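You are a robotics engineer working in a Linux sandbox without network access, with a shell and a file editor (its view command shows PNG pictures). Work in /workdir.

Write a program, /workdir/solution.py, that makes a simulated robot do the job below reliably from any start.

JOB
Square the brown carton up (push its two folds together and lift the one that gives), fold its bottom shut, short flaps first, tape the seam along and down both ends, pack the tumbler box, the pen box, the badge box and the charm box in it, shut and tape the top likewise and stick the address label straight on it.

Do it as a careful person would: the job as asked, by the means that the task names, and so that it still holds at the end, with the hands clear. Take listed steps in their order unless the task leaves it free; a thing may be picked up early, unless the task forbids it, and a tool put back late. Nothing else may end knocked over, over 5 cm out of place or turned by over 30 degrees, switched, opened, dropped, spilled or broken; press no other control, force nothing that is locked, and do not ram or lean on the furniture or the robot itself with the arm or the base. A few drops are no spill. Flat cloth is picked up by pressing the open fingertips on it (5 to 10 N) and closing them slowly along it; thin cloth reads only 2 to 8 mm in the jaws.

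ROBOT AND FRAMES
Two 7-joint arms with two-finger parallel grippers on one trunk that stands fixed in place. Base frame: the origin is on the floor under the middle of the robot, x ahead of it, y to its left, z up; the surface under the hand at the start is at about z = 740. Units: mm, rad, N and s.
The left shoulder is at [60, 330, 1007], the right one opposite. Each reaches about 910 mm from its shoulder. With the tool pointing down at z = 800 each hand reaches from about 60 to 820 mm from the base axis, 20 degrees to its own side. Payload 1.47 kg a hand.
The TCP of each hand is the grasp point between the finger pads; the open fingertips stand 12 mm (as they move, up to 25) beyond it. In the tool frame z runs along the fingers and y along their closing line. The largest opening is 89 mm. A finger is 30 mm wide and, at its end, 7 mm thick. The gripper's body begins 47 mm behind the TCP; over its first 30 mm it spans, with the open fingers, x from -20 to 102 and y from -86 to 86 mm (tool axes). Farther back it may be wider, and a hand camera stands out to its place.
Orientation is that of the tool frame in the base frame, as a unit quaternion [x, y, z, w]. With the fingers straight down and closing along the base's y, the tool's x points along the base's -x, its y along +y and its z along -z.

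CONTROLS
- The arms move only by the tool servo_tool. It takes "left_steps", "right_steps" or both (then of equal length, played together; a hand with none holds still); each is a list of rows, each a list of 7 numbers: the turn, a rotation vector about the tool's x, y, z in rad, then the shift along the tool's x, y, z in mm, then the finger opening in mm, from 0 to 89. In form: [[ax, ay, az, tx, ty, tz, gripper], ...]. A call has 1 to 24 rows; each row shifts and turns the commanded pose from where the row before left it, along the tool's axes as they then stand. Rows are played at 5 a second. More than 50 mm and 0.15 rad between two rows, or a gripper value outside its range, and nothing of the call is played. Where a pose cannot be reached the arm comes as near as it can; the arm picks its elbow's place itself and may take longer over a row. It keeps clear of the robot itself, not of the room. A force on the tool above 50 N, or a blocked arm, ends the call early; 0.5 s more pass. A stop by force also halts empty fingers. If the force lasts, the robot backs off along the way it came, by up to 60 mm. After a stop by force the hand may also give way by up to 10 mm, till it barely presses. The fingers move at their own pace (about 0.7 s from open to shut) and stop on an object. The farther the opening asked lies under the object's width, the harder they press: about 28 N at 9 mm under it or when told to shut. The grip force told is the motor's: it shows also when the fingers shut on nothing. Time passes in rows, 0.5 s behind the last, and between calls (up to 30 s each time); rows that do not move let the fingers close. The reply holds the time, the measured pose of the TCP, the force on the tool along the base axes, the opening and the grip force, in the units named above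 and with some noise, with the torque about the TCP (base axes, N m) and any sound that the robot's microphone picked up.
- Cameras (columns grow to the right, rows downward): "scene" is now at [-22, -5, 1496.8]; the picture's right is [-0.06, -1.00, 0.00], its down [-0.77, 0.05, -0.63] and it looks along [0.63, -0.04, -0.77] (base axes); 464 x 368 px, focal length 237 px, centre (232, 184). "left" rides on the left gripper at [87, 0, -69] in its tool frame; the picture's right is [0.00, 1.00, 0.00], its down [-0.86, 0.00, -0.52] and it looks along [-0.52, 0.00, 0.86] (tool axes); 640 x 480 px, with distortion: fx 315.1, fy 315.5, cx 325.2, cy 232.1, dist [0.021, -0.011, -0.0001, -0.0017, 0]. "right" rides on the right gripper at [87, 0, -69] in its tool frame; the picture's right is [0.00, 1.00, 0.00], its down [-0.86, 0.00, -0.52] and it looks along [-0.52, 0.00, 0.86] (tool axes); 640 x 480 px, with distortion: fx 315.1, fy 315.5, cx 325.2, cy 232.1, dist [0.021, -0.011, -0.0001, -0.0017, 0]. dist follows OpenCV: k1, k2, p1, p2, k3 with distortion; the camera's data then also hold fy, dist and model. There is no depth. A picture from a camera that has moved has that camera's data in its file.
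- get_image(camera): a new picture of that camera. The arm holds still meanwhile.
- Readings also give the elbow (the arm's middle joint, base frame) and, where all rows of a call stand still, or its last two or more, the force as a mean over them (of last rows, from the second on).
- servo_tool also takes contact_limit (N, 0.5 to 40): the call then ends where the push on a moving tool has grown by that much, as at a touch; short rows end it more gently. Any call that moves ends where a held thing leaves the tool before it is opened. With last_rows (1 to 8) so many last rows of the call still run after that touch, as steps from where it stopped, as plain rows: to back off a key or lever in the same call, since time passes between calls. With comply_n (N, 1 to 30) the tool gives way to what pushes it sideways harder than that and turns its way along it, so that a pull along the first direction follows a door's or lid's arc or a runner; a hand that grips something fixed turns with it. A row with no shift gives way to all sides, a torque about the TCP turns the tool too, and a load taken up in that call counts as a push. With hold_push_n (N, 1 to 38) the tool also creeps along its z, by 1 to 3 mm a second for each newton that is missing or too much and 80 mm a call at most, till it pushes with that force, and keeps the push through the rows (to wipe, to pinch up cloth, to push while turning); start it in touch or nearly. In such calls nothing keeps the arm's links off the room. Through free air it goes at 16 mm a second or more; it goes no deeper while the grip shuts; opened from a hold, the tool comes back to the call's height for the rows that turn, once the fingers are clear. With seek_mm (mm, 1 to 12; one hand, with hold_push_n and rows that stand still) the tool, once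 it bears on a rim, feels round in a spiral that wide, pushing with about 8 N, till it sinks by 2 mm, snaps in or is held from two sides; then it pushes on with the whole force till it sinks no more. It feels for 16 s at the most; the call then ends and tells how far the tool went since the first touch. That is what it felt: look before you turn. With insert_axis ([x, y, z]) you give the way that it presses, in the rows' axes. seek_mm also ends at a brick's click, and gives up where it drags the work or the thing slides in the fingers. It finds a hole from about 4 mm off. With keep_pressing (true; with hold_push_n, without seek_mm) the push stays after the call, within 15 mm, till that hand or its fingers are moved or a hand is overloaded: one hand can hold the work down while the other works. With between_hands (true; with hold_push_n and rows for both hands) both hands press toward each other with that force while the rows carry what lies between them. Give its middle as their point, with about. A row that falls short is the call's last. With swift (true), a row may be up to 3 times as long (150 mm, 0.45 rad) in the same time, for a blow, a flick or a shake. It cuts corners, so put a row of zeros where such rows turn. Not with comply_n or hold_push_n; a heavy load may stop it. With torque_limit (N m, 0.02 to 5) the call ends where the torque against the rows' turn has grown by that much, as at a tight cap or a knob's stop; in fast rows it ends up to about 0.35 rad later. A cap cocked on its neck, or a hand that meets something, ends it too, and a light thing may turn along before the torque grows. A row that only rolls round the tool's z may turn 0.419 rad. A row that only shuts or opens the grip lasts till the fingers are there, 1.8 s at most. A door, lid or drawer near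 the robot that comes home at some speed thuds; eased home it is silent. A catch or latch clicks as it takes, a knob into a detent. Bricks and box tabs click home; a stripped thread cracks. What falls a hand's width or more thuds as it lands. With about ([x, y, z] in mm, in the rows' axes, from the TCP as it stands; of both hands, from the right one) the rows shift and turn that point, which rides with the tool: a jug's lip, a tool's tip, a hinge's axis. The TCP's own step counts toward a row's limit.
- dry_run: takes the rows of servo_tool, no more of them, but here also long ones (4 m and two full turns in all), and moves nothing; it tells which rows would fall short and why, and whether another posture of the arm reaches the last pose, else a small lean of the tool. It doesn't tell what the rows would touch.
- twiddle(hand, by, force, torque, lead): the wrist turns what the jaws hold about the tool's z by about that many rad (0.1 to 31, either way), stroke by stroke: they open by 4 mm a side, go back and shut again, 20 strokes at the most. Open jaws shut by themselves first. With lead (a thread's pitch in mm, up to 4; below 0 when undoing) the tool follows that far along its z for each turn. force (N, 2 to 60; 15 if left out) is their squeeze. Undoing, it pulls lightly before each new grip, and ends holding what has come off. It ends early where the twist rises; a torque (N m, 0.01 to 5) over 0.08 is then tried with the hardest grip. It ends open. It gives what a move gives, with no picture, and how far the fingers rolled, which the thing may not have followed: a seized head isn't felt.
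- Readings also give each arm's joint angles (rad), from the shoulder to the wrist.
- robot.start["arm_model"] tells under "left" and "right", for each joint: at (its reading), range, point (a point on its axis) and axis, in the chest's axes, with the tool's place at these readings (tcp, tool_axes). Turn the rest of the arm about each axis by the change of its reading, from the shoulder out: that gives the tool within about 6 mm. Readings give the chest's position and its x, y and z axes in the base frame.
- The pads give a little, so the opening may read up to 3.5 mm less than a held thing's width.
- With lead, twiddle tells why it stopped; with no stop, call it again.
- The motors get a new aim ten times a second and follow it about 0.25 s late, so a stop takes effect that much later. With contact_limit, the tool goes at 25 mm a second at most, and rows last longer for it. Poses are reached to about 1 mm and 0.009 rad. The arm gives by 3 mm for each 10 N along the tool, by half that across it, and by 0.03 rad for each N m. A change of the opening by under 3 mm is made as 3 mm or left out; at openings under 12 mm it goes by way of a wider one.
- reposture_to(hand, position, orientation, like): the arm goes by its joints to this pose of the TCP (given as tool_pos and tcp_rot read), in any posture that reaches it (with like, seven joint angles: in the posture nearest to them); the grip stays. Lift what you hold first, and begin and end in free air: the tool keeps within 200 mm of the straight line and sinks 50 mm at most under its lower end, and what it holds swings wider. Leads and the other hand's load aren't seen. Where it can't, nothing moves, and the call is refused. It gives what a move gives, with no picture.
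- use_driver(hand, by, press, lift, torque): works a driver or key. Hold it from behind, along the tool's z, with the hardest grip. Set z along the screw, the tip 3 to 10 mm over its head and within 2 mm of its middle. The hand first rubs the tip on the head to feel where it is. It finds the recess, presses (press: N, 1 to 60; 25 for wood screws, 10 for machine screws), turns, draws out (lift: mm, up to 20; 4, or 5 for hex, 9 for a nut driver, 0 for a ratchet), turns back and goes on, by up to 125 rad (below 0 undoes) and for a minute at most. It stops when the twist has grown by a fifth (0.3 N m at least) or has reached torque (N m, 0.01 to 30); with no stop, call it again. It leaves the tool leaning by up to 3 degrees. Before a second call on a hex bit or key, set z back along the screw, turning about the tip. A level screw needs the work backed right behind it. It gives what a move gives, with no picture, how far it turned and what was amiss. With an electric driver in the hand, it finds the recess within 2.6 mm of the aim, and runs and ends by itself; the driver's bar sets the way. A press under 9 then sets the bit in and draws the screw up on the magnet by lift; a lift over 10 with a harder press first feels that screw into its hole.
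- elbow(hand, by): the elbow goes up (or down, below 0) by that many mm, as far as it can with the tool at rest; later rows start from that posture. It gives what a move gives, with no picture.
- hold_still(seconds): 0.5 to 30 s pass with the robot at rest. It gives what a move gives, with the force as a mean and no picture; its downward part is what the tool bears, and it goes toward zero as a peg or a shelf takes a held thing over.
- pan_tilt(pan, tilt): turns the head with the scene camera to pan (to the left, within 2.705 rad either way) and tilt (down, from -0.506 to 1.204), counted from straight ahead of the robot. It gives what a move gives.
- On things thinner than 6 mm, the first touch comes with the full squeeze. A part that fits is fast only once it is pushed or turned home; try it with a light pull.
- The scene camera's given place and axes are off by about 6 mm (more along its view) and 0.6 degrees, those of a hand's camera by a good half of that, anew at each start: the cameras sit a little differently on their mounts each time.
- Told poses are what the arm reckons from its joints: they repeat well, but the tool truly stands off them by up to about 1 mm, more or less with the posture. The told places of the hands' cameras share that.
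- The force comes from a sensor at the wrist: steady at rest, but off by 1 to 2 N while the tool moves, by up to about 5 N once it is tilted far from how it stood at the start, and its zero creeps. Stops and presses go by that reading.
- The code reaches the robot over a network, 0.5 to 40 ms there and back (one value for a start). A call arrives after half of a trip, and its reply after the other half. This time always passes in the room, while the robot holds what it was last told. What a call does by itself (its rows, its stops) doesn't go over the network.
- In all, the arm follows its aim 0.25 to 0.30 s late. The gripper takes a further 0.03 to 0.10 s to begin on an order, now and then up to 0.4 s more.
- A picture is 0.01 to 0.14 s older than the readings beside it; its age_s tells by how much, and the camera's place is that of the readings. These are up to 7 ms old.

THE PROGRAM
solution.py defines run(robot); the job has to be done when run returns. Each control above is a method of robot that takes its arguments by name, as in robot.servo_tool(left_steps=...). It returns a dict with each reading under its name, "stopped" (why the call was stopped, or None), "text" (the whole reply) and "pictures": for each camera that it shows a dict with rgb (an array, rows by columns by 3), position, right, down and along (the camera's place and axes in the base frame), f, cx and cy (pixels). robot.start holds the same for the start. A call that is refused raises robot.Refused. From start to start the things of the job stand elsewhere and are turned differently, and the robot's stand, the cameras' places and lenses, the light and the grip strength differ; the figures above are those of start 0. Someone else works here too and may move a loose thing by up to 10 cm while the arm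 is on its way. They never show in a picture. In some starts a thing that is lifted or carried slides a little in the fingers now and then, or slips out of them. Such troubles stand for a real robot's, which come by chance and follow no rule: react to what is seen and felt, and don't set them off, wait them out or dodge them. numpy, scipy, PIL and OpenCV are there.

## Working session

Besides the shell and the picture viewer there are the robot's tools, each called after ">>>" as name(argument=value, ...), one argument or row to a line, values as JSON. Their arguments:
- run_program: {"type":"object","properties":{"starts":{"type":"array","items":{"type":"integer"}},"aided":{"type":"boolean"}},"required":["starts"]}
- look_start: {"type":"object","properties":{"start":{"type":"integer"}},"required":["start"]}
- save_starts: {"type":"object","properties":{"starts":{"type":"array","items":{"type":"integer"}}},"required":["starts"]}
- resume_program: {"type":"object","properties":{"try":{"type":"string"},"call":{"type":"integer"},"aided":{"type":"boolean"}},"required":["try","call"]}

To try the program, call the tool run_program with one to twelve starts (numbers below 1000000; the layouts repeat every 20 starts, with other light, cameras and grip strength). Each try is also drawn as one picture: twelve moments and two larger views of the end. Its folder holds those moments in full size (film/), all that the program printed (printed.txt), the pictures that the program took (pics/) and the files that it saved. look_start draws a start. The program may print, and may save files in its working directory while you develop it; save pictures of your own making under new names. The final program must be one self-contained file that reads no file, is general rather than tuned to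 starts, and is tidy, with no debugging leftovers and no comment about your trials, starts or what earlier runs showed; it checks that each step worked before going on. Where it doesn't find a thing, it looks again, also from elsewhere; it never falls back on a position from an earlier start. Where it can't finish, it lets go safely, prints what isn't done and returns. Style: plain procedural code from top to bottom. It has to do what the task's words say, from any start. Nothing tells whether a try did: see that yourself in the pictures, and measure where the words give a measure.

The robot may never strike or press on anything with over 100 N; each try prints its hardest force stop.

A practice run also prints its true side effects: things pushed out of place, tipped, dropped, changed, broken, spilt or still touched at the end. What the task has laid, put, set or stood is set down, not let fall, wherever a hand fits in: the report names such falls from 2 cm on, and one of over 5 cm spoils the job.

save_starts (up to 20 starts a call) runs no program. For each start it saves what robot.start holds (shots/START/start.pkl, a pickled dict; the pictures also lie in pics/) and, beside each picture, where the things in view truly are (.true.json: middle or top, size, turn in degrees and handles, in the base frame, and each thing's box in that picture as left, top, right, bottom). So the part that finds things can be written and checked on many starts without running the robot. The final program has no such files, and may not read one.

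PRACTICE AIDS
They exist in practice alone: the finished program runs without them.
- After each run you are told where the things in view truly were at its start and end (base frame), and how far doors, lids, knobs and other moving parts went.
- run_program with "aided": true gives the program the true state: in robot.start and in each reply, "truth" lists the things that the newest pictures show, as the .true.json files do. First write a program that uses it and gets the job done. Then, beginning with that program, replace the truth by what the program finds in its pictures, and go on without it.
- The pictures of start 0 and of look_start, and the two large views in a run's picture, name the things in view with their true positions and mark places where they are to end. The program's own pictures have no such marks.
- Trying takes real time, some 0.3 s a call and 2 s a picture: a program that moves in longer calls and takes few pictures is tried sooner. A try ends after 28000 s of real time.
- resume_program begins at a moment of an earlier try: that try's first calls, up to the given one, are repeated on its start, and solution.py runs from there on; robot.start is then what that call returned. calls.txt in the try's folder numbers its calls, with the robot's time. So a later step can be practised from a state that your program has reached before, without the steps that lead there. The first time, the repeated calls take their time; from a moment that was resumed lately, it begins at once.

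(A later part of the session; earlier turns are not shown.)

>>> run_program(
  starts=[1011,1008,177,208,211,202,204,205,207,209,210,219],
  aided=true,
)

```text
start 1011: the program ran to its end; ended at 1103 s after 563 calls; force stops 0; side effects: none; picture: runs/067_start1011/film.png
truly, at the start (base frame, mm): tumbler box middle [427.0, 280.0, 768.0], turned -162.0 degrees; brown carton inside top [345.0, -160.0, 828.0], turned -90.0 degrees; pen box middle [464.0, 106.0, 752.0], turned -88.0 degrees; badge box middle [567.0, 193.0, 755.0], turned -131.0 degrees; charm box middle [281.0, 111.0, 752.0], turned 7.0 degrees; address label middle [600.0, 75.0, 830.0], turned -90.0 degrees; label block middle [600.0, 75.0, 785.0], turned -90.0 degrees; brown carton left wall middle [390.0, -125.0, 749.0], turned to 2.0 degrees (shut 90.0, open 0.0); brown carton left top flap middle [480.0, -125.0, 749.0], turned to 0.0 degrees (shut 90.0, open 0.0); brown carton front top flap middle [484.0, -160.0, 742.0], turned to 0.0 degrees (shut 90.0, open 0.0); brown carton left bottom flap middle [300.0, -125.0, 749.0], turned to 0.0 degrees (shut 90.0, open 0.0); brown carton front bottom flap middle [296.0, -160.0, 742.0], turned to 0.0 degrees (shut 90.0, open 0.0); brown carton back wall middle [390.0, -330.0, 752.0], turned to 178.0 degrees (shut 90.0, open 0.0); brown carton back top flap middle [484.0, -330.0, 752.0], turned to 0.0 degrees (shut 90.0, open 0.0); brown carton back bottom flap middle [296.0, -330.0, 752.0], turned to 0.0 degrees (shut 90.0, open 0.0); leaflet middle [779.0, -245.0, 873.0], turned -90.0 degrees
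truly, at the end (base frame, mm): brown carton middle [548.0, -188.0, 792.0], turned -59.0 degrees; address label middle [504.0, -202.0, 845.0], turned -148.0 degrees; blue tape gun middle [428.0, -592.0, 769.0], turned 10.0 degrees; brown carton back top flap middle [436.0, -255.0, 843.0], turned to 90.1 degrees (shut 90.0, open 0.0); brown carton back wall middle [399.0, -278.0, 792.0], turned to 90.3 degrees (shut 90.0, open 0.0); brown carton front top flap middle [511.0, -210.0, 843.0], turned to 90.2 degrees (shut 90.0, open 0.0)
truly, parts that move: brown carton left wall turns from 90 (shut) to 0 (open) degrees: 2 at the start, 2 to 131.4 on the way, 89.7 at the end; brown carton left top flap turns from 90 (shut) to 0 (open) degrees: 0 at the start, 0 to 105.9 on the way, 89.9 at the end; brown carton front top flap turns from 90 (shut) to 0 (open) degrees: 0 at the start, -0.4 to 90.3 on the way, 90.2 at the end; brown carton left bottom flap turns from 90 (shut) to 0 (open) degrees: 0 at the start, 0 to 106.7 on the way, 89.7 at the end; brown carton front bottom flap turns from 90 (shut) to 0 (open) degrees: 0 at the start, 0 to 90.3 on the way, 90 at the end; brown carton back wall turns from 90 (shut) to 0 (open) degrees: 178 at the start, 48.6 to 178 on the way, 90.3 at the end; brown carton back top flap turns from 90 (shut) to 0 (open) degrees: 0 at the start, 0 to 90.3 on the way, 90.1 at the end; brown carton back bottom flap turns from 90 (shut) to 0 (open) degrees: 0 at the start, 0 to 90.3 on the way, 90 at the end
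The carton is packed, taped and labelled.

start 1008: the program ran to its end; ended at 1162 s after 593 calls; force stops 0; side effects: none; picture: runs/067_start1008/film.png
truly, at the start (base frame, mm): brown carton middle [490.0, -60.0, 742.0], turned -90.0 degrees; tumbler box middle [546.0, 298.0, 768.0], turned -22.0 degrees; brown carton inside top [445.0, -60.0, 828.0], turned -90.0 degrees; pen box middle [431.0, 122.0, 752.0], turned -12.0 degrees; badge box middle [584.0, 157.0, 755.0], turned -105.0 degrees; charm box middle [384.0, 250.0, 752.0], turned 167.0 degrees; address label middle [700.0, 175.0, 830.0], turned -90.0 degrees; brown carton front bottom flap middle [396.0, -60.0, 742.0], turned to 0.0 degrees (shut 90.0, open 0.0); brown carton back bottom flap middle [396.0, -230.0, 752.0], turned to 0.0 degrees (shut 90.0, open 0.0); brown carton left bottom flap middle [400.0, -25.0, 749.0], turned to 0.0 degrees (shut 90.0, open 0.0); brown carton back wall middle [490.0, -230.0, 752.0], turned to 178.0 degrees (shut 90.0, open 0.0); brown carton left wall middle [490.0, -25.0, 749.0], turned to 2.0 degrees (shut 90.0, open 0.0); brown carton left top flap middle [580.0, -25.0, 749.0], turned to 0.0 degrees (shut 90.0, open 0.0); label block middle [700.0, 175.0, 785.0], turned -90.0 degrees; brown carton front top flap middle [584.0, -60.0, 742.0], turned to 0.0 degrees (shut 90.0, open 0.0); brown carton back top flap middle [584.0, -230.0, 752.0], turned to 0.0 degrees (shut 90.0, open 0.0)
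truly, at the end (base frame, mm): brown carton middle [590.0, -160.0, 792.0], turned -61.0 degrees; address label middle [549.0, -176.0, 845.0], turned -151.0 degrees; blue tape gun middle [527.0, -483.0, 769.0], turned 10.0 degrees; brown carton back wall middle [438.0, -245.0, 792.0], turned to 90.3 degrees (shut 90.0, open 0.0); brown carton back top flap middle [476.0, -224.0, 843.0], turned to 90.1 degrees (shut 90.0, open 0.0)
truly, parts that move: brown carton front bottom flap turns from 90 (shut) to 0 (open) degrees: 0 at the start, 0 to 90.3 on the way, 90 at the end; brown carton back bottom flap turns from 90 (shut) to 0 (open) degrees: 0 at the start, 0 to 90.3 on the way, 90 at the end; brown carton left bottom flap turns from 90 (shut) to 0 (open) degrees: 0 at the start, 0 to 107.8 on the way, 89.7 at the end; brown carton back wall turns from 90 (shut) to 0 (open) degrees: 178 at the start, 48.8 to 178 on the way, 90.3 at the end; brown carton left wall turns from 90 (shut) to 0 (open) degrees: 2 at the start, 2 to 131.2 on the way, 89.7 at the end; brown carton left top flap turns from 90 (shut) to 0 (open) degrees: 0 at the start, 0 to 104.9 on the way, 89.9 at the end; brown carton front top flap turns from 90 (shut) to 0 (open) degrees: 0 at the start, -0.7 to 90.3 on the way, 90.2 at the end; brown carton back top flap turns from 90 (shut) to 0 (open) degrees: 0 at the start, 0 to 90.3 on the way, 90.1 at the end
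A step is tried again: the hands found no hold on the carton.
The carton is packed, taped and labelled.

start 177: the program ran to its end; ended at 1089 s after 562 calls; force stops 0; side effects: none; picture: runs/067_start177/film.png
truly, at the start (base frame, mm): tumbler box middle [385.0, 177.0, 768.0], turned 120.0 degrees; brown carton inside top [376.0, -233.0, 828.0], turned -69.0 degrees; pen box middle [550.0, 62.0, 752.0], turned -54.0 degrees; badge box middle [659.0, -174.0, 755.0], turned -19.0 degrees; charm box middle [745.0, 165.0, 752.0], turned -92.0 degrees; address label middle [700.0, 25.0, 830.0], turned -90.0 degrees; brown carton back wall middle [478.0, -375.0, 752.0], turned to 178.0 degrees (shut 90.0, open 0.0); brown carton back bottom flap middle [391.0, -409.0, 752.0], turned to 0.0 degrees (shut 90.0, open 0.0); brown carton back top flap middle [566.0, -341.0, 752.0], turned to 0.0 degrees (shut 90.0, open 0.0); brown carton front bottom flap middle [330.0, -250.0, 742.0], turned to 0.0 degrees (shut 90.0, open 0.0); brown carton left wall middle [405.0, -184.0, 749.0], turned to 2.0 degrees (shut 90.0, open 0.0); brown carton left bottom flap middle [321.0, -216.0, 749.0], turned to 0.0 degrees (shut 90.0, open 0.0); brown carton front top flap middle [505.0, -183.0, 742.0], turned to 0.0 degrees (shut 90.0, open 0.0); brown carton left top flap middle [489.0, -152.0, 749.0], turned to 0.0 degrees (shut 90.0, open 0.0)
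truly, at the end (base frame, mm): brown carton middle [584.0, -197.0, 792.0], turned -61.0 degrees; address label middle [541.0, -218.0, 845.0], turned -152.0 degrees; blue tape gun middle [525.0, -665.0, 769.0], turned -13.0 degrees; brown carton back wall middle [432.0, -281.0, 792.0], turned to 90.3 degrees (shut 90.0, open 0.0); brown carton back top flap middle [470.0, -261.0, 843.0], turned to 90.1 degrees (shut 90.0, open 0.0)
truly, parts that move: brown carton back wall turns from 90 (shut) to 0 (open) degrees: 178 at the start, 48.6 to 178 on the way, 90.3 at the end; brown carton back bottom flap turns from 90 (shut) to 0 (open) degrees: 0 at the start, 0 to 90.3 on the way, 90 at the end; brown carton back top flap turns from 90 (shut) to 0 (open) degrees: 0 at the start, 0 to 90.3 on the way, 90.1 at the end; brown carton front bottom flap turns from 90 (shut) to 0 (open) degrees: 0 at the start, 0 to 90.3 on the way, 90 at the end; brown carton left wall turns from 90 (shut) to 0 (open) degrees: 2 at the start, 2 to 131.4 on the way, 89.7 at the end; brown carton left bottom flap turns from 90 (shut) to 0 (open) degrees: 0 at the start, 0 to 105.8 on the way, 89.7 at the end; brown carton front top flap turns from 90 (shut) to 0 (open) degrees: 0 at the start, 0 to 90.3 on the way, 90.2 at the end; brown carton left top flap turns from 90 (shut) to 0 (open) degrees: 0 at the start, 0 to 106.5 on the way, 90 at the end
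The carton is packed, taped and labelled.

start 208: the program ran to its end; ended at 1123 s after 593 calls; force stops 0; side effects: none; picture: runs/067_start208/film.png
truly, at the start (base frame, mm): brown carton middle [490.0, -60.0, 742.0], turned -90.0 degrees; tumbler box middle [546.0, 298.0, 768.0], turned -22.0 degrees; brown carton inside top [445.0, -60.0, 828.0], turned -90.0 degrees; pen box middle [431.0, 122.0, 752.0], turned -11.0 degrees; badge box middle [584.0, 157.0, 755.0], turned -105.0 degrees; charm box middle [384.0, 250.0, 752.0], turned 167.0 degrees; address label middle [700.0, 175.0, 830.0], turned -90.0 degrees; brown carton left bottom flap middle [400.0, -25.0, 749.0], turned to 0.0 degrees (shut 90.0, open 0.0); brown carton front bottom flap middle [396.0, -60.0, 742.0], turned to 0.0 degrees (shut 90.0, open 0.0); brown carton left wall middle [490.0, -25.0, 749.0], turned to 2.0 degrees (shut 90.0, open 0.0); brown carton back bottom flap middle [396.0, -230.0, 752.0], turned to 0.0 degrees (shut 90.0, open 0.0); brown carton back wall middle [490.0, -230.0, 752.0], turned to 178.0 degrees (shut 90.0, open 0.0); brown carton left top flap middle [580.0, -25.0, 749.0], turned to 0.0 degrees (shut 90.0, open 0.0); brown carton front top flap middle [584.0, -60.0, 742.0], turned to 0.0 degrees (shut 90.0, open 0.0); label block middle [700.0, 175.0, 785.0], turned -90.0 degrees; brown carton back top flap middle [584.0, -230.0, 752.0], turned to 0.0 degrees (shut 90.0, open 0.0)
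truly, at the end (base frame, mm): brown carton middle [587.0, -174.0, 792.0], turned -60.0 degrees; address label middle [533.0, -196.0, 845.0], turned -151.0 degrees; blue tape gun middle [535.0, -492.0, 769.0], turned 10.0 degrees; brown carton back wall middle [437.0, -261.0, 792.0], turned to 90.3 degrees (shut 90.0, open 0.0); brown carton back top flap middle [474.0, -240.0, 843.0], turned to 90.1 degrees (shut 90.0, open 0.0)
truly, parts that move: brown carton left bottom flap turns from 90 (shut) to 0 (open) degrees: 0 at the start, 0 to 107.6 on the way, 89.7 at the end; brown carton front bottom flap turns from 90 (shut) to 0 (open) degrees: 0 at the start, 0 to 90.3 on the way, 90 at the end; brown carton left wall turns from 90 (shut) to 0 (open) degrees: 2 at the start, 2 to 130.7 on the way, 89.7 at the end; brown carton back bottom flap turns from 90 (shut) to 0 (open) degrees: 0 at the start, 0 to 90.3 on the way, 90 at the end; brown carton back wall turns from 90 (shut) to 0 (open) degrees: 178 at the start, 49.3 to 178 on the way, 90.3 at the end; brown carton left top flap turns from 90 (shut) to 0 (open) degrees: 0 at the start, 0 to 105.5 on the way, 89.9 at the end; brown carton front top flap turns from 90 (shut) to 0 (open) degrees: 0 at the start, 0 to 90.3 on the way, 90.2 at the end; brown carton back top flap turns from 90 (shut) to 0 (open) degrees: 0 at the start, -0.1 to 90.3 on the way, 90.1 at the end
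The carton is packed, taped and labelled.

start 211: the program ran to its end; ended at 1171 s after 595 calls; force stops 0; side effects: none; picture: runs/067_start211/film.png
truly, at the start (base frame, mm): brown carton middle [390.0, -160.0, 742.0], turned -90.0 degrees; tumbler box middle [427.0, 280.0, 768.0], turned -162.0 degrees; brown carton inside top [345.0, -160.0, 828.0], turned -90.0 degrees; pen box middle [464.0, 106.0, 752.0], turned -88.0 degrees; badge box middle [567.0, 193.0, 755.0], turned -131.0 degrees; charm box middle [281.0, 111.0, 752.0], turned 7.0 degrees; address label middle [600.0, 75.0, 830.0], turned -90.0 degrees; brown carton back top flap middle [484.0, -330.0, 752.0], turned to 0.0 degrees (shut 90.0, open 0.0); leaflet middle [779.0, -245.0, 873.0], turned -90.0 degrees; brown carton front top flap middle [484.0, -160.0, 742.0], turned to 0.0 degrees (shut 90.0, open 0.0); brown carton left top flap middle [480.0, -125.0, 749.0], turned to 0.0 degrees (shut 90.0, open 0.0); label block middle [600.0, 75.0, 785.0], turned -90.0 degrees; brown carton back wall middle [390.0, -330.0, 752.0], turned to 178.0 degrees (shut 90.0, open 0.0); brown carton left wall middle [390.0, -125.0, 749.0], turned to 2.0 degrees (shut 90.0, open 0.0); brown carton back bottom flap middle [296.0, -330.0, 752.0], turned to 0.0 degrees (shut 90.0, open 0.0); brown carton front bottom flap middle [296.0, -160.0, 742.0], turned to 0.0 degrees (shut 90.0, open 0.0)
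truly, at the end (base frame, mm): brown carton middle [548.0, -191.0, 792.0], turned -61.0 degrees; address label middle [505.0, -214.0, 845.0], turned -150.0 degrees; blue tape gun middle [429.0, -596.0, 769.0], turned 11.0 degrees; brown carton back top flap middle [435.0, -256.0, 843.0], turned to 90.1 degrees (shut 90.0, open 0.0); brown carton back wall middle [397.0, -277.0, 792.0], turned to 90.3 degrees (shut 90.0, open 0.0); brown carton front top flap middle [510.0, -213.0, 843.0], turned to 90.2 degrees (shut 90.0, open 0.0)
truly, parts that move: brown carton back top flap turns from 90 (shut) to 0 (open) degrees: 0 at the start, 0 to 90.3 on the way, 90.1 at the end; brown carton front top flap turns from 90 (shut) to 0 (open) degrees: 0 at the start, -0.1 to 90.3 on the way, 90.2 at the end; brown carton left top flap turns from 90 (shut) to 0 (open) degrees: 0 at the start, 0 to 105.4 on the way, 89.9 at the end; brown carton back wall turns from 90 (shut) to 0 (open) degrees: 178 at the start, 49 to 178 on the way, 90.3 at the end; brown carton left wall turns from 90 (shut) to 0 (open) degrees: 2 at the start, 2 to 131 on the way, 89.7 at the end; brown carton back bottom flap turns from 90 (shut) to 0 (open) degrees: 0 at the start, 0 to 90.3 on the way, 90 at the end; brown carton front bottom flap turns from 90 (shut) to 0 (open) degrees: 0 at the start, -0.1 to 90.3 on the way, 90 at the end; brown carton left bottom flap turns from 90 (shut) to 0 (open) degrees: 0 at the start, 0 to 105.5 on the way, 89.7 at the end
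The carton is packed, taped and labelled.

start 202: the program ran to its end; ended at 1104 s after 583 calls; force stops 0; side effects: none; picture: runs/067_start202/film.png
truly, at the start (base frame, mm): tumbler box middle [634.0, 247.0, 768.0], turned 172.0 degrees; brown carton inside top [334.0, -154.0, 828.0], turned -80.0 degrees; pen box middle [683.0, 108.0, 752.0], turned 92.0 degrees; badge box middle [381.0, 69.0, 755.0], turned -114.0 degrees; charm box middle [569.0, -4.0, 752.0], turned -94.0 degrees; address label middle [569.0, 124.0, 830.0], turned -101.0 degrees; brown carton left wall middle [371.0, -112.0, 749.0], turned to 2.0 degrees (shut 90.0, open 0.0); brown carton left bottom flap middle [283.0, -127.0, 749.0], turned to 0.0 degrees (shut 90.0, open 0.0); brown carton front bottom flap middle [285.0, -162.0, 742.0], turned to 0.0 degrees (shut 90.0, open 0.0); brown carton left top flap middle [460.0, -96.0, 749.0], turned to 0.0 degrees (shut 90.0, open 0.0); brown carton front top flap middle [470.0, -130.0, 742.0], turned to 0.0 degrees (shut 90.0, open 0.0); brown carton back wall middle [407.0, -313.0, 752.0], turned to 178.0 degrees (shut 90.0, open 0.0); brown carton back bottom flap middle [315.0, -330.0, 752.0], turned to 0.0 degrees (shut 90.0, open 0.0); brown carton back top flap middle [499.0, -297.0, 752.0], turned to 0.0 degrees (shut 90.0, open 0.0)
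truly, at the end (base frame, mm): brown carton middle [556.0, -192.0, 792.0], turned -60.0 degrees; address label middle [517.0, -211.0, 845.0], turned -150.0 degrees; blue tape gun middle [540.0, -524.0, 769.0], turned -6.0 degrees; brown carton back wall middle [406.0, -279.0, 792.0], turned to 90.3 degrees (shut 90.0, open 0.0); brown carton back top flap middle [444.0, -257.0, 843.0], turned to 90.1 degrees (shut 90.0, open 0.0); brown carton front top flap middle [519.0, -213.0, 843.0], turned to 90.2 degrees (shut 90.0, open 0.0)
truly, parts that move: brown carton left wall turns from 90 (shut) to 0 (open) degrees: 2 at the start, 2 to 131.2 on the way, 89.7 at the end; brown carton left bottom flap turns from 90 (shut) to 0 (open) degrees: 0 at the start, 0 to 107.2 on the way, 89.7 at the end; brown carton front bottom flap turns from 90 (shut) to 0 (open) degrees: 0 at the start, 0 to 90.3 on the way, 90 at the end; brown carton left top flap turns from 90 (shut) to 0 (open) degrees: 0 at the start, 0 to 105.3 on the way, 89.9 at the end; brown carton front top flap turns from 90 (shut) to 0 (open) degrees: 0 at the start, 0 to 90.3 on the way, 90.2 at the end; brown carton back wall turns from 90 (shut) to 0 (open) degrees: 178 at the start, 48.8 to 178 on the way, 90.3 at the end; brown carton back bottom flap turns from 90 (shut) to 0 (open) degrees: 0 at the start, 0 to 90.3 on the way, 90 at the end; brown carton back top flap turns from 90 (shut) to 0 (open) degrees: 0 at the start, 0 to 90.3 on the way, 90.1 at the end
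The carton is packed, taped and labelled.

start 204: the program ran to its end; ended at 1160 s after 589 calls; force stops 0; side effects: none; picture: runs/067_start204/film.png
truly, at the start (base frame, mm): brown carton middle [556.0, -238.0, 742.0], turned -100.0 degrees; tumbler box middle [509.0, 186.0, 768.0], turned 118.0 degrees; brown carton inside top [512.0, -230.0, 828.0], turned -100.0 degrees; pen box middle [490.0, -43.0, 752.0], turned -174.0 degrees; badge box middle [646.0, 131.0, 755.0], turned -60.0 degrees; charm box middle [632.0, 43.0, 752.0], turned -25.0 degrees; address label middle [750.0, 25.0, 830.0], turned -90.0 degrees; brown carton back bottom flap middle [433.0, -389.0, 752.0], turned to 0.0 degrees (shut 90.0, open 0.0); brown carton front bottom flap middle [463.0, -221.0, 742.0], turned to 0.0 degrees (shut 90.0, open 0.0); brown carton left bottom flap middle [474.0, -188.0, 749.0], turned to 0.0 degrees (shut 90.0, open 0.0); brown carton back wall middle [525.0, -405.0, 752.0], turned to 178.0 degrees (shut 90.0, open 0.0); brown carton left wall middle [562.0, -204.0, 749.0], turned to 2.0 degrees (shut 90.0, open 0.0); label block middle [750.0, 25.0, 785.0], turned -90.0 degrees; brown carton back top flap middle [618.0, -422.0, 752.0], turned to 0.0 degrees (shut 90.0, open 0.0); brown carton front top flap middle [648.0, -255.0, 742.0], turned to 0.0 degrees (shut 90.0, open 0.0); brown carton left top flap middle [651.0, -220.0, 749.0], turned to 0.0 degrees (shut 90.0, open 0.0)
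truly, at the end (base frame, mm): brown carton middle [577.0, -189.0, 792.0], turned -61.0 degrees; address label middle [535.0, -206.0, 845.0], turned -150.0 degrees; blue tape gun middle [578.0, -644.0, 769.0], turned 11.0 degrees; brown carton back wall middle [425.0, -274.0, 792.0], turned to 90.2 degrees (shut 90.0, open 0.0); brown carton back top flap middle [463.0, -253.0, 843.0], turned to 90.1 degrees (shut 90.0, open 0.0)
truly, parts that move: brown carton back bottom flap turns from 90 (shut) to 0 (open) degrees: 0 at the start, 0 to 90.3 on the way, 90 at the end; brown carton front bottom flap turns from 90 (shut) to 0 (open) degrees: 0 at the start, 0 to 90.3 on the way, 90 at the end; brown carton left bottom flap turns from 90 (shut) to 0 (open) degrees: 0 at the start, 0 to 106 on the way, 89.7 at the end; brown carton back wall turns from 90 (shut) to 0 (open) degrees: 178 at the start, 48.8 to 178 on the way, 90.2 at the end; brown carton left wall turns from 90 (shut) to 0 (open) degrees: 2 at the start, 2 to 131.2 on the way, 89.8 at the end; brown carton back top flap turns from 90 (shut) to 0 (open) degrees: 0 at the start, 0 to 90.3 on the way, 90.1 at the end; brown carton front top flap turns from 90 (shut) to 0 (open) degrees: 0 at the start, -0.1 to 90.3 on the way, 90.2 at the end; brown carton left top flap turns from 90 (shut) to 0 (open) degrees: 0 at the start, 0 to 105.1 on the way, 89.9 at the end
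The carton is packed, taped and labelled.

start 205: the program ran to its end; ended at 60 s after 26 calls; force stops 0; side effects: none; picture: runs/067_start205/film.png
truly, at the start (base frame, mm): brown carton middle [455.0, -76.0, 742.0], turned -118.0 degrees; tumbler box middle [501.0, 340.0, 768.0], turned -20.0 degrees; brown carton inside top [416.0, -55.0, 828.0], turned -118.0 degrees; pen box middle [405.0, 222.0, 752.0], turned 21.0 degrees; badge box middle [619.0, 63.0, 755.0], turned 91.0 degrees; charm box middle [675.0, 208.0, 752.0], turned -177.0 degrees; address label middle [571.0, 189.0, 830.0], turned -78.0 degrees; label block middle [571.0, 189.0, 785.0], turned -78.0 degrees; brown carton front bottom flap middle [372.0, -32.0, 742.0], turned to 0.0 degrees (shut 90.0, open 0.0); brown carton left bottom flap middle [392.0, -3.0, 749.0], turned to 0.0 degrees (shut 90.0, open 0.0); brown carton back bottom flap middle [291.0, -181.0, 752.0], turned to 0.0 degrees (shut 90.0, open 0.0); brown carton left wall middle [471.0, -45.0, 749.0], turned to 2.0 degrees (shut 90.0, open 0.0); brown carton back wall middle [374.0, -226.0, 752.0], turned to 178.0 degrees (shut 90.0, open 0.0); brown carton left top flap middle [551.0, -88.0, 749.0], turned to 0.0 degrees (shut 90.0, open 0.0); brown carton front top flap middle [537.0, -121.0, 742.0], turned to 0.0 degrees (shut 90.0, open 0.0); brown carton back top flap middle [457.0, -270.0, 752.0], turned to 0.0 degrees (shut 90.0, open 0.0)
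truly, at the end (base frame, mm): brown carton middle [455.0, -76.0, 742.0], turned -118.0 degrees; tumbler box middle [501.0, 340.0, 768.0], turned -20.0 degrees; brown carton inside top [416.0, -55.0, 828.0], turned -118.0 degrees; pen box middle [405.0, 222.0, 752.0], turned 21.0 degrees; badge box middle [619.0, 63.0, 755.0], turned 91.0 degrees; charm box middle [675.0, 208.0, 752.0], turned -177.0 degrees; address label middle [571.0, 189.0, 830.0], turned -78.0 degrees; blue tape gun middle [476.0, -442.0, 769.0], turned 35.0 degrees; brown carton back top flap middle [457.0, -270.0, 752.0], turned to 0.0 degrees (shut 90.0, open 0.0); label block middle [571.0, 189.0, 785.0], turned -78.0 degrees; brown carton back wall middle [374.0, -226.0, 752.0], turned to 178.0 degrees (shut 90.0, open 0.0)
truly, parts that move: brown carton front bottom flap turns from 90 (shut) to 0 (open) degrees: 0 at the start, 0 to 0 on the way, 0 at the end; brown carton left bottom flap turns from 90 (shut) to 0 (open) degrees: 0 at the start, 0 to 0 on the way, 0 at the end; brown carton back bottom flap turns from 90 (shut) to 0 (open) degrees: 0 at the start, 0 to 0 on the way, 0 at the end; brown carton left wall turns from 90 (shut) to 0 (open) degrees: 2 at the start, 2 to 2 on the way, 2 at the end; brown carton back wall turns from 90 (shut) to 0 (open) degrees: 178 at the start, 178 to 178 on the way, 178 at the end; brown carton left top flap turns from 90 (shut) to 0 (open) degrees: 0 at the start, 0 to 0 on the way, 0 at the end; brown carton front top flap turns from 90 (shut) to 0 (open) degrees: 0 at the start, 0 to 0 on the way, 0 at the end; brown carton back top flap turns from 90 (shut) to 0 (open) degrees: 0 at the start, 0 to 0 on the way, 0 at the end
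Stopped: the flat carton cannot be brought within reach of both hands. Not done: squaring the carton up, standing it on its top flaps, folding the bottom, taping the bottom, turning the carton over, packing the boxes, folding the top, taping the top, sticking the label on.

start 207: the program ran to its end; ended at 1029 s after 535 calls; force stops 0; side effects: none; picture: runs/067_start207/film.png
truly, at the start (base frame, mm): brown carton middle [540.0, -160.0, 742.0], turned -90.0 degrees; tumbler box middle [571.0, 279.0, 768.0], turned -54.0 degrees; brown carton inside top [495.0, -160.0, 828.0], turned -90.0 degrees; pen box middle [565.0, 22.0, 752.0], turned -1.0 degrees; badge box middle [488.0, 102.0, 755.0], turned -109.0 degrees; charm box middle [739.0, -48.0, 752.0], turned -139.0 degrees; address label middle [750.0, 75.0, 830.0], turned -90.0 degrees; brown carton front bottom flap middle [446.0, -160.0, 742.0], turned to 0.0 degrees (shut 90.0, open 0.0); brown carton left bottom flap middle [450.0, -125.0, 749.0], turned to 0.0 degrees (shut 90.0, open 0.0); brown carton back bottom flap middle [446.0, -330.0, 752.0], turned to 0.0 degrees (shut 90.0, open 0.0); brown carton left wall middle [540.0, -125.0, 749.0], turned to 2.0 degrees (shut 90.0, open 0.0); brown carton back wall middle [540.0, -330.0, 752.0], turned to 178.0 degrees (shut 90.0, open 0.0); brown carton left top flap middle [630.0, -125.0, 749.0], turned to 0.0 degrees (shut 90.0, open 0.0); brown carton front top flap middle [634.0, -160.0, 742.0], turned to 0.0 degrees (shut 90.0, open 0.0); brown carton back top flap middle [634.0, -330.0, 752.0], turned to 0.0 degrees (shut 90.0, open 0.0); label block middle [750.0, 75.0, 785.0], turned -90.0 degrees
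truly, at the end (base frame, mm): brown carton middle [580.0, -192.0, 792.0], turned -62.0 degrees; address label middle [532.0, -212.0, 845.0], turned -152.0 degrees; blue tape gun middle [581.0, -596.0, 769.0], turned 10.0 degrees; brown carton back wall middle [427.0, -274.0, 792.0], turned to 90.3 degrees (shut 90.0, open 0.0); brown carton back top flap middle [465.0, -254.0, 843.0], turned to 90.1 degrees (shut 90.0, open 0.0)
truly, parts that move: brown carton front bottom flap turns from 90 (shut) to 0 (open) degrees: 0 at the start, 0 to 90.3 on the way, 90 at the end; brown carton left bottom flap turns from 90 (shut) to 0 (open) degrees: 0 at the start, 0 to 105 on the way, 89.7 at the end; brown carton back bottom flap turns from 90 (shut) to 0 (open) degrees: 0 at the start, 0 to 90.3 on the way, 90 at the end; brown carton left wall turns from 90 (shut) to 0 (open) degrees: 2 at the start, 2 to 131.6 on the way, 89.7 at the end; brown carton back wall turns from 90 (shut) to 0 (open) degrees: 178 at the start, 48.4 to 178 on the way, 90.3 at the end; brown carton left top flap turns from 90 (shut) to 0 (open) degrees: 0 at the start, 0 to 105.3 on the way, 89.9 at the end; brown carton front top flap turns from 90 (shut) to 0 (open) degrees: 0 at the start, -0.7 to 90.3 on the way, 90.2 at the end; brown carton back top flap turns from 90 (shut) to 0 (open) degrees: 0 at the start, 0 to 90.3 on the way, 90.1 at the end
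The carton is packed, taped and labelled.

start 209: the program ran to its end; ended at 1123 s after 581 calls; force stops 0; side effects: none; picture: runs/067_start209/film.png
truly, at the start (base frame, mm): brown carton middle [486.0, -248.0, 742.0], turned -76.0 degrees; tumbler box middle [494.0, 191.0, 768.0], turned -116.0 degrees; brown carton inside top [443.0, -259.0, 828.0], turned -76.0 degrees; pen box middle [476.0, -6.0, 752.0], turned -110.0 degrees; badge box middle [366.0, 119.0, 755.0], turned 61.0 degrees; charm box middle [777.0, 31.0, 752.0], turned -15.0 degrees; address label middle [643.0, 30.0, 830.0], turned -97.0 degrees; brown carton back wall middle [528.0, -413.0, 752.0], turned to 178.0 degrees (shut 90.0, open 0.0); brown carton back top flap middle [619.0, -390.0, 752.0], turned to 0.0 degrees (shut 90.0, open 0.0); brown carton back bottom flap middle [437.0, -436.0, 752.0], turned to 0.0 degrees (shut 90.0, open 0.0); brown carton front top flap middle [577.0, -225.0, 742.0], turned to 0.0 degrees (shut 90.0, open 0.0); brown carton left wall middle [477.0, -214.0, 749.0], turned to 2.0 degrees (shut 90.0, open 0.0); brown carton left top flap middle [564.0, -192.0, 749.0], turned to 0.0 degrees (shut 90.0, open 0.0); brown carton front bottom flap middle [395.0, -272.0, 742.0], turned to 0.0 degrees (shut 90.0, open 0.0); label block middle [643.0, 30.0, 785.0], turned -97.0 degrees; brown carton left bottom flap middle [390.0, -237.0, 749.0], turned to 0.0 degrees (shut 90.0, open 0.0)
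truly, at the end (base frame, mm): brown carton middle [573.0, -205.0, 792.0], turned -61.0 degrees; address label middle [527.0, -223.0, 845.0], turned -150.0 degrees; blue tape gun middle [535.0, -659.0, 769.0], turned -7.0 degrees; brown carton back top flap middle [459.0, -269.0, 843.0], turned to 90.1 degrees (shut 90.0, open 0.0); brown carton back wall middle [421.0, -290.0, 792.0], turned to 90.4 degrees (shut 90.0, open 0.0); brown carton front top flap middle [535.0, -226.0, 843.0], turned to 90.2 degrees (shut 90.0, open 0.0)
truly, parts that move: brown carton back wall turns from 90 (shut) to 0 (open) degrees: 178 at the start, 48.9 to 178 on the way, 90.4 at the end; brown carton back top flap turns from 90 (shut) to 0 (open) degrees: 0 at the start, 0 to 90.3 on the way, 90.1 at the end; brown carton back bottom flap turns from 90 (shut) to 0 (open) degrees: 0 at the start, 0 to 90.3 on the way, 90 at the end; brown carton front top flap turns from 90 (shut) to 0 (open) degrees: 0 at the start, -1.2 to 90.3 on the way, 90.2 at the end; brown carton left wall turns from 90 (shut) to 0 (open) degrees: 2 at the start, 2 to 131.1 on the way, 89.6 at the end; brown carton left top flap turns from 90 (shut) to 0 (open) degrees: 0 at the start, 0 to 94.7 on the way, 89.9 at the end; brown carton front bottom flap turns from 90 (shut) to 0 (open) degrees: 0 at the start, 0 to 90.3 on the way, 90 at the end; brown carton left bottom flap turns from 90 (shut) to 0 (open) degrees: 0 at the start, 0 to 105.9 on the way, 89.7 at the end
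The carton is packed, taped and labelled.

start 210: the program ran to its end; ended at 1212 s after 628 calls; force stops 0; side effects: none; picture: runs/067_start210/film.png
truly, at the start (base frame, mm): brown carton middle [500.0, -134.0, 742.0], turned -100.0 degrees; tumbler box middle [620.0, 163.0, 768.0], turned -74.0 degrees; brown carton inside top [456.0, -126.0, 828.0], turned -100.0 degrees; pen box middle [493.0, 39.0, 752.0], turned 174.0 degrees; badge box middle [476.0, 167.0, 755.0], turned 29.0 degrees; charm box middle [406.0, 255.0, 752.0], turned 162.0 degrees; address label middle [740.0, 105.0, 830.0], turned -107.0 degrees; brown carton left bottom flap middle [417.0, -84.0, 749.0], turned to 0.0 degrees (shut 90.0, open 0.0); brown carton front bottom flap middle [407.0, -118.0, 742.0], turned to 0.0 degrees (shut 90.0, open 0.0); brown carton left wall middle [505.0, -99.0, 749.0], turned to 2.0 degrees (shut 90.0, open 0.0); brown carton back bottom flap middle [378.0, -285.0, 752.0], turned to 0.0 degrees (shut 90.0, open 0.0); brown carton back wall middle [471.0, -301.0, 752.0], turned to 178.0 degrees (shut 90.0, open 0.0); brown carton left top flap middle [594.0, -114.0, 749.0], turned to 0.0 degrees (shut 90.0, open 0.0); brown carton front top flap middle [592.0, -150.0, 742.0], turned to 0.0 degrees (shut 90.0, open 0.0); brown carton back top flap middle [563.0, -317.0, 752.0], turned to 0.0 degrees (shut 90.0, open 0.0); label block middle [740.0, 105.0, 785.0], turned -107.0 degrees
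truly, at the end (base frame, mm): brown carton middle [608.0, -150.0, 792.0], turned -60.0 degrees; address label middle [570.0, -169.0, 845.0], turned -149.0 degrees; blue tape gun middle [582.0, -529.0, 769.0], turned 20.0 degrees; brown carton back wall middle [458.0, -236.0, 792.0], turned to 90.1 degrees (shut 90.0, open 0.0); brown carton back top flap middle [495.0, -215.0, 843.0], turned to 90.1 degrees (shut 90.0, open 0.0)
truly, parts that move: brown carton left bottom flap turns from 90 (shut) to 0 (open) degrees: 0 at the start, 0 to 104.3 on the way, 89.7 at the end; brown carton front bottom flap turns from 90 (shut) to 0 (open) degrees: 0 at the start, 0 to 90.3 on the way, 90 at the end; brown carton left wall turns from 90 (shut) to 0 (open) degrees: 2 at the start, 2 to 130.7 on the way, 89.9 at the end; brown carton back bottom flap turns from 90 (shut) to 0 (open) degrees: 0 at the start, 0 to 90.3 on the way, 90 at the end; brown carton back wall turns from 90 (shut) to 0 (open) degrees: 178 at the start, 49.3 to 178 on the way, 90.1 at the end; brown carton left top flap turns from 90 (shut) to 0 (open) degrees: 0 at the start, 0 to 104.2 on the way, 90 at the end; brown carton front top flap turns from 90 (shut) to 0 (open) degrees: 0 at the start, -1 to 90.3 on the way, 90.2 at the end; brown carton back top flap turns from 90 (shut) to 0 (open) degrees: 0 at the start, -0.1 to 90.3 on the way, 90.1 at the end
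The carton is packed, taped and labelled.

start 219: the program ran to its end; ended at 1153 s after 571 calls; force stops 0; side effects: none; picture: runs/067_start219/film.png
truly, at the start (base frame, mm): brown carton middle [555.0, -161.0, 742.0], turned -84.0 degrees; tumbler box middle [757.0, 235.0, 768.0], turned 64.0 degrees; brown carton inside top [510.0, -165.0, 828.0], turned -84.0 degrees; pen box middle [598.0, 71.0, 752.0], turned 101.0 degrees; badge box middle [464.0, 167.0, 755.0], turned -157.0 degrees; charm box middle [549.0, 285.0, 752.0], turned -144.0 degrees; address label middle [706.0, 63.0, 830.0], turned -107.0 degrees; brown carton left bottom flap middle [461.0, -135.0, 749.0], turned to 0.0 degrees (shut 90.0, open 0.0); brown carton front bottom flap middle [461.0, -171.0, 742.0], turned to 0.0 degrees (shut 90.0, open 0.0); brown carton left wall middle [551.0, -126.0, 749.0], turned to 2.0 degrees (shut 90.0, open 0.0); label block middle [706.0, 63.0, 785.0], turned -107.0 degrees; brown carton back bottom flap middle [480.0, -340.0, 752.0], turned to 0.0 degrees (shut 90.0, open 0.0); brown carton left top flap middle [640.0, -116.0, 749.0], turned to 0.0 degrees (shut 90.0, open 0.0); brown carton front top flap middle [648.0, -151.0, 742.0], turned to 0.0 degrees (shut 90.0, open 0.0); brown carton back wall middle [573.0, -330.0, 752.0], turned to 178.0 degrees (shut 90.0, open 0.0); brown carton back top flap middle [666.0, -319.0, 752.0], turned to 0.0 degrees (shut 90.0, open 0.0)
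truly, at the end (base frame, mm): brown carton middle [596.0, -183.0, 792.0], turned -59.0 degrees; address label middle [555.0, -200.0, 845.0], turned -149.0 degrees; brown carton back wall middle [447.0, -272.0, 792.0], turned to 90.4 degrees (shut 90.0, open 0.0); brown carton back top flap middle [484.0, -251.0, 843.0], turned to 90.1 degrees (shut 90.0, open 0.0)
truly, parts that move: brown carton left bottom flap turns from 90 (shut) to 0 (open) degrees: 0 at the start, 0 to 104.5 on the way, 89.7 at the end; brown carton front bottom flap turns from 90 (shut) to 0 (open) degrees: 0 at the start, 0 to 90.3 on the way, 90 at the end; brown carton left wall turns from 90 (shut) to 0 (open) degrees: 2 at the start, 2 to 130.5 on the way, 89.6 at the end; brown carton back bottom flap turns from 90 (shut) to 0 (open) degrees: 0 at the start, 0 to 90.3 on the way, 90 at the end; brown carton left top flap turns from 90 (shut) to 0 (open) degrees: 0 at the start, 0 to 103.2 on the way, 89.9 at the end; brown carton front top flap turns from 90 (shut) to 0 (open) degrees: 0 at the start, 0 to 90.3 on the way, 90.2 at the end; brown carton back wall turns from 90 (shut) to 0 (open) degrees: 178 at the start, 49.5 to 178 on the way, 90.4 at the end; brown carton back top flap turns from 90 (shut) to 0 (open) degrees: 0 at the start, -0.4 to 90.3 on the way, 90.1 at the end
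The carton is packed, taped and labelled.
```

```bash
cd /workdir; cat runs/067_start205/log.txt | cut -c1-220; sed -n 1,200p src/p5_carton.py
```

```text
0 == survey
4 travel<park l [ 330  461 1019] F[ 0.4  0.1 -0.3] w88.7  
8 travel<park r [ 329 -581 1020] F[-0.1  0.2  0.2] w88.7 g0  
8 SPOT v01 carton [ 417.5 -143.1] 62.3 form 0 clear 
8 SPOT v01 gun [ 477.7 -432.8] 35.1 form 0 clear true [476.0, -442.0, 769.0] 35.0
8 SPOT v01 label block [574.6 196.6] 12.6 form 0 clear true [571.0, 189.0, 785.0] -78.0
8 SPOT v01 tumbler box [499.9 347.2] 160.6 form 0 clear true [501.0, 340.0, 768.0] -20.0
8 SPOT v01 pen box [405.7 228.2] 21.1 form 0 clear true [405.0, 222.0, 752.0] 21.0
8 SPOT v01 badge box [620.6  70.6] 90.6 form 0 clear true [619.0, 63.0, 755.0] 91.0
8 SPOT v01 charm box None true [675.0, 208.0, 752.0] -177.0
13 travel<look r [ 428 -420 1031] F[-0.4 -0.1  0. ] w88.7  
13 SPOT v02 gun [ 483.2 -436.8] 35.5 form 0 clear true [476.0, -442.0, 769.0] 35.0
16 travel<look r [ 371 -167 1055] F[ 0.1 -0.1  0.3] w88.7  
16 SPOT v03 carton [ 410.2 -148.3] 62.3 form 0 UNCLEAR 
18 travel<look r [ 364 -172 1054] F[-0.1  0.3  0.2] w88.7  
18 SPOT v04 carton [ 409.8 -148.1] 61.6 form 0 UNCLEAR 
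20 travel<look r [ 398 -199 1055] F[0.2 0.4 0.2] w88.7  
20 SPOT v05 carton [ 405.8 -154.1] 62.1 form 0 clear 
23 travel<look l [480 220 994] F[-0.1  0.7 -0.5] w88.7  
23 SPOT v06 label block [571.2 184.7] 192.5 form 0 clear true [571.0, 189.0, 785.0] -78.0
26 travel<look l [ 441  212 1072] F[ 0.3 -0.5 -0.2] w88.7  
26 SPOT v07 tumbler box [503.1 336.8] -19.9 form 0 clear true [501.0, 340.0, 768.0] -20.0
26 SPOT v07 pen box [405.7 217.8] 21.1 form 0 clear true [405.0, 222.0, 752.0] 21.0
26 SPOT v07 badge box [622.   57.2] 0.7 form 0 clear true [619.0, 63.0, 755.0] 91.0
26 SPOT v07 charm box [675.6 204.3] 98.7 form 2 clear true [675.0, 208.0, 752.0] -177.0
26 SPOT v08 charm box None true [675.0, 208.0, 752.0] -177.0
30 travel<look l [550 254 996] F[-0.2  0.6 -0.2] w88.7  
30 SPOT v09 charm box [676.9 203.4] 182.9 form 0 clear true [675.0, 208.0, 752.0] -177.0
32 travel<look l [626 214 995] F[-0.1  0.5  0. ] w88.7  
32 SPOT v10 charm box [676.1 204.1] 2.9 form 0 clear true [675.0, 208.0, 752.0] -177.0
33 == choose_work_place
35 == square_up
35 == plan_drag
35 RAISED plan_drag RuntimeError('the flat carton cannot be brought within reach of both hands') 
35 RAISED square_up RuntimeError('the flat carton cannot be brought within reach of both hands') 
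35 == let_go
54 back_off<let_go l [ 626  214 1021] F[ 0.1  0.1 -0.3] w88.7  
56 travel<park l [ 330  460 1019] F[0.4 0.6 0. ] w88.7  
57 back_off<let_go r [ 398 -199 1054] F[0.4 0.1 0.5] w88.7  
60 travel<park r [ 330 -579 1020] F[-0.1  0.   0.3] w88.7  


# ---------------------------------------------------------------- squaring the carton up

STAND_TURN, WORK_TURN = 92, 120
INVERTED, UPRIGHT = TABLE + 188.5, TABLE + 105.5       # the shut upper face, standing on the top flaps and on the bottom


def fixed_things():
    return others('carton', *BOXES)


def erecting_pose(carton, hand, angle, squeeze, sink=0):
    """The left fingertips push the fold that stays down; the right ones lift the other fold, then pull its corner over."""
    along = heading(carton['turn'])
    lean = np.clip(angle - 25, 0, 48) if hand == 'left' else np.clip((angle - 20) * 0.6, 0, 38)
    axes = frame(-Z * cos(lean) - along * sin(lean), heading(carton['turn'] - 90))
    inward = -SIDE[hand] * (along * cos(lean) - Z * sin(lean))
    fold = 208 - 170 * (1 - cos(min(angle, 90)))
    if hand == 'left':
        height = np.interp(angle, [10, 25], [-0.3, 2.4]) + 14 * sin(lean)
        bulge = (3.5 - max(0, height - 3.5) * cos(angle)) / sin(angle) if angle > 25 else 0
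        return carton['at'] + (fold - squeeze + bulge) * along + height * Z - 7 * inward - 25 * axes[:, 2], axes, 0
    corner = (fold - 240 - 170 * cos(angle) - 3.5 * sin(angle) + squeeze) * along + (5 + 170 * sin(angle) - sink) * Z
    return carton['at'] + corner - 12 * inward - 15.5 * axes[:, 2], axes, 0


def erecting_path(carton, hand):
    path = [erecting_pose(carton, hand, angle, 0) for angle in (2, 30, 60, 90) + (110, 130) * (hand == 'right')]
    first = erecting_pose(carton, hand, 2, -10)
    return [shifted(first, 50 * Z), first] + path


def squeeze_pose(hand, place, turn, roll, pitch, half):
    """The open fingertips bear on an end wall, half from the place; roll is about the line between the hands."""
    outward = SIDE[hand] * heading(turn)
    up = spin(heading(turn), roll) @ Z
    axes = frame(-outward * cos(pitch) - up * sin(pitch), up)
    return place + half * outward - 22.5 * axes[:, 2] + 12 * np.sign(pitch) * (up - axes[:, 0]), axes, 45


def squeezing_path(hand, stages):
    """A hand's whole way: from beside the carton, through the stages, and off it again."""
    first, last = (shifted(squeeze_pose(hand, *stage, 150), 15 * Z) for stage in (stages[0], stages[-1]))
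    return [first, *[squeeze_pose(hand, *stage, 115) for stage in stages], last]


def air_place():
    return point(state['work place'] + [-35, 10, 0], TABLE + 215)


def standing_stages(place, turn):
    """A quarter turn that stands the lying tube on its top flaps; it is gripped 29.5 mm off its middle."""
    goal = point(state['work place'] + 29.5 * heading(STAND_TURN - 90) - 20 * X, TABLE + 136)
    return ([(point(place, TABLE + height), turn, -40, 25) for height in (118, 190)]
            + [(air_place(), STAND_TURN, roll, 25) for roll in (-40, -10, 20, 50)]
            + [(goal + height * Z, STAND_TURN, 50, 25) for height in (60, 0)])


def swivelling_stages(place, turn, grip=136):
    """Turns the standing carton to the heading in which both arms can work on it."""
    pitch = 35 if stretch('right', squeeze_pose('right', point(place, TABLE + grip + 15), turn, 0, 35, 150)) < 700 else 55
    return [(point(at, TABLE + grip + height), toward, 0, pitch) for at, height, toward in (
        (place, 0, turn), (place, 30, turn), (state['work place'], 30, WORK_TURN), (state['work place'], 0, WORK_TURN))]


def flipping_stages(place, turn):
    """A half turn from the top flaps onto the taped bottom."""
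    goal = point(state['work place'], TABLE + 73)
    return ([(point(place, TABLE + height), turn, 180, -35) for height in (116, 166)]
            + [(air_place(), 100, roll, np.interp(roll, [0, 40, 140, 180], [35, 20, -20, -35])) for roll in range(180, -1, -10)]
            + [(goal + height * Z, WORK_TURN, 0, 35) for height in (80, 0)])


def room_at_work_place():
    """Points that the carton and the hands take up low over the table at the work place."""
    place = state['work place']
    flip = flipping_stages(place, WORK_TURN)
    ends = [flip[0], flip[-1], standing_stages(place, WORK_TURN)[-1]]
    hands = swept([squeeze_pose(hand, *stage, half) for hand in HANDS for stage in ends for half in (115, 150)])
    return np.vstack([hands, points_of(block(place, WORK_TURN, (LENGTH + 20, WIDTH + 20, 187))),
                      points_of(block(place - 20 * X, STAND_TURN, (LENGTH + 20, WIDTH + 20, 187))),
                      points_of(block(air_place(), 100, (LENGTH, 160, 30))) + 35 * Z])


def choose_work_place():
    costs = {}
    for x in range(470, 571, 10):
        for y in range(-260, -149, 10):
            state['work place'] = point((x, y), TABLE)
            room = gaps(room_at_work_place(), fixed_things()).min()
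            too_far = stretch('right', squeeze_pose('right', point((x, y), INVERTED + 50), WORK_TURN, 0, 42, 150)) - 690
            costs[x, y] = np.hypot(x - 505, y + 230) + 10 * max(0, 25 - room, too_far, state['table'][0] + 125 - x)
    state['work place'] = point(min(costs, key=costs.get), TABLE)


def tube_of(carton):
    return carton['at'] - 95 * heading(carton['turn'])


def room_for_erecting(carton):
    grips = [squeeze_pose(hand, *standing_stages(tube_of(carton), carton['turn'])[0], half) for hand in HANDS for half in (115, 150)]
    return swept(filled_in(erecting_path(carton, 'left')) + filled_in(erecting_path(carton, 'right')) + grips)


def can_erect(carton, margin):
    stages = standing_stages(tube_of(carton), carton['turn'])
    return (gaps(room_for_erecting(carton), fixed_things()).min() > 3
            and all(on_table(erecting_pose(carton, hand, 2, 0)[0], 20) and reachable(hand, erecting_path(carton, hand), margin)
                    and reachable(hand, squeezing_path(hand, stages), margin) for hand in HANDS))


def dragging_paths(way):
    """For each hand, the poses of fingertips that press on the flat carton all the way, as far apart as can be."""
    choices = {hand: [] for hand in HANDS}
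    for hand in HANDS:
        for local in [np.array([a, b, 8]) for a in range(-180, 181, 60) for b in range(-110, 111, 55)]:
            places = [stage['at'] + spin(Z, stage['turn']) @ local for stage in way]
            side = unit(point(np.mean(places, axis=0) - shoulder(hand), 0))
            path = [tips_on(place, Z, frame(-Z + 0.45 * side, side), 0) for place in places]
            if (all(on_table(place, 25) and 320 < stretch(hand, pose) < 670 for place, pose in zip(places, path))
                    and clearance(path, fixed_things()) > 15):
                choices[hand].append(path)
    pairs = [(min(a[0][1] - b[0][1] for a, b in zip(left, right)), left, right) for left in choices['left'] for right in choices['right']]
    pairs = [pair for pair in pairs if pair[0] > 150]
    best = max(pairs, key=lambda pair: np.linalg.norm(pair[1][0][0] - pair[2][0][0]), default=None)
    return best and dict(zip(HANDS, best[1:]))


def plan_drag(carton):
    """The shortest slide and turn to a place where the carton can be squared up, else a part of that turn."""
    near = state['table'][0]
    turns = sorted({carton['turn'] + np.clip(wrap(turn - carton['turn']), -70, 70) for turn in range(70, 121, 10)})
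    goals = [block((x, y), turn, FLAT) for x in np.arange(near + 130, near + 280, 20) for y in range(-360, -139, 20) for turn in turns]
    goals.sort(key=lambda goal: np.linalg.norm(goal['at'] - carton['at']) + 2 * abs(goal['turn'] - carton['turn']))
    room = min(15, gaps(points_of(carton), fixed_things()).min() - 1)
    for margin, goal in itertools.product((0.15, 0.1), goals):
        way = [block(carton['at'] + share * (goal['at'] - carton['at']), carton['turn'] + share * (goal['turn'] - carton['turn']), FLAT)
               for share in np.linspace(0, 1, 9)]
        if gaps(np.vstack([points_of(stage) for stage in way]), fixed_things()).min() < room:
            continue
        paths = dragging_paths(way)
        if paths and (abs(goal['turn'] - 95) > 30 or all(can_erect(dict(goal, turn=goal['turn'] + more), margin) for more in (8, -8, 0))):
            return way, paths
    raise RuntimeError('the flat carton cannot be brought within reach of both hands')


def line_up_carton():
    """Clears the room for the work, and drags the flat carton round if it lies badly for the two hands."""
    for drags in range(6):
        carton = things['carton']
        if can_erect(carton, 0.08 if drags else 0.15):
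            clear_work_room(np.vstack([room_at_work_place(), room_for_erecting(carton), points_of(carton)]))
            return
        way, paths = plan_drag(carton)
        clear_work_room(np.vstack([room_at_work_place(), room_for_erecting(way[-1]), *map(points_of, way)]))
        for hand in HANDS:
            insist(travel(hand, shifted(paths[hand][0], 30 * Z), *paths[hand]))
        for hand in HANDS:
            bear_down(hand, paths[hand][0], 13)
        move({hand: [shifted(pose, aim(hand)[0] - paths[hand][0][0]) for pose in paths[hand]] for hand in HANDS}, step=10)
        for hand in HANDS:
            back_off(hand, shifted(aim(hand), 100 * Z))
        find_flat_carton()
    raise RuntimeError('the flat carton could not be lined up')


def lying_form(angle):
    """The tube on its long wall, with its short walls raised by that angle."""
    shift = -170 * cos(angle) * X
    bottom = cuboid((LENGTH, 272, 0)) - shift / 2
    return (LENGTH + abs(shift[0]), 272, WIDTH), [(np.vstack([bottom, bottom + shift + WIDTH * sin(angle) * Z]), 1)]


def raise_fold(carton):
    """Pushes the two folds together and lifts the right one; False if it did not come up."""
    def pose_of(hand, *stage):
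        return erecting_pose(carton, hand, *stage)
    for hand in HANDS:
        insist(travel(hand, *erecting_path(carton, hand)))
    stopped = (both(pose_of, (2, -10), contact_limit=10)
               or both(pose_of, (2, 8), (2.5, 16), (3.5, 16), (5, 15), (7, 13), (10, 10), (14, 7), (20, 5), step=4))
    if not stopped and force('right') @ heading(carton['turn']) < -2.5:
        return not both(pose_of, *[(angle, 4 if angle < 70 else 3) for angle in range(30, 91, 10)], step=12)
    for hand in HANDS:
        away = 20 * SIDE[hand] * heading(carton['turn']) + 20 * (hand == 'left') * Z
        back_off(hand, shifted(aim(hand), away), shifted(aim(hand), away + 120 * Z))
    return False


def square_up():
    for _ in range(4):
        line_up_carton()
        carton = things['carton']
        find_flat_carton()
        if np.linalg.norm(things['carton']['at'] - carton['at']) < 15:
            carton = things['carton']
            if raise_fold(carton):
                break
            find_flat_carton()
```

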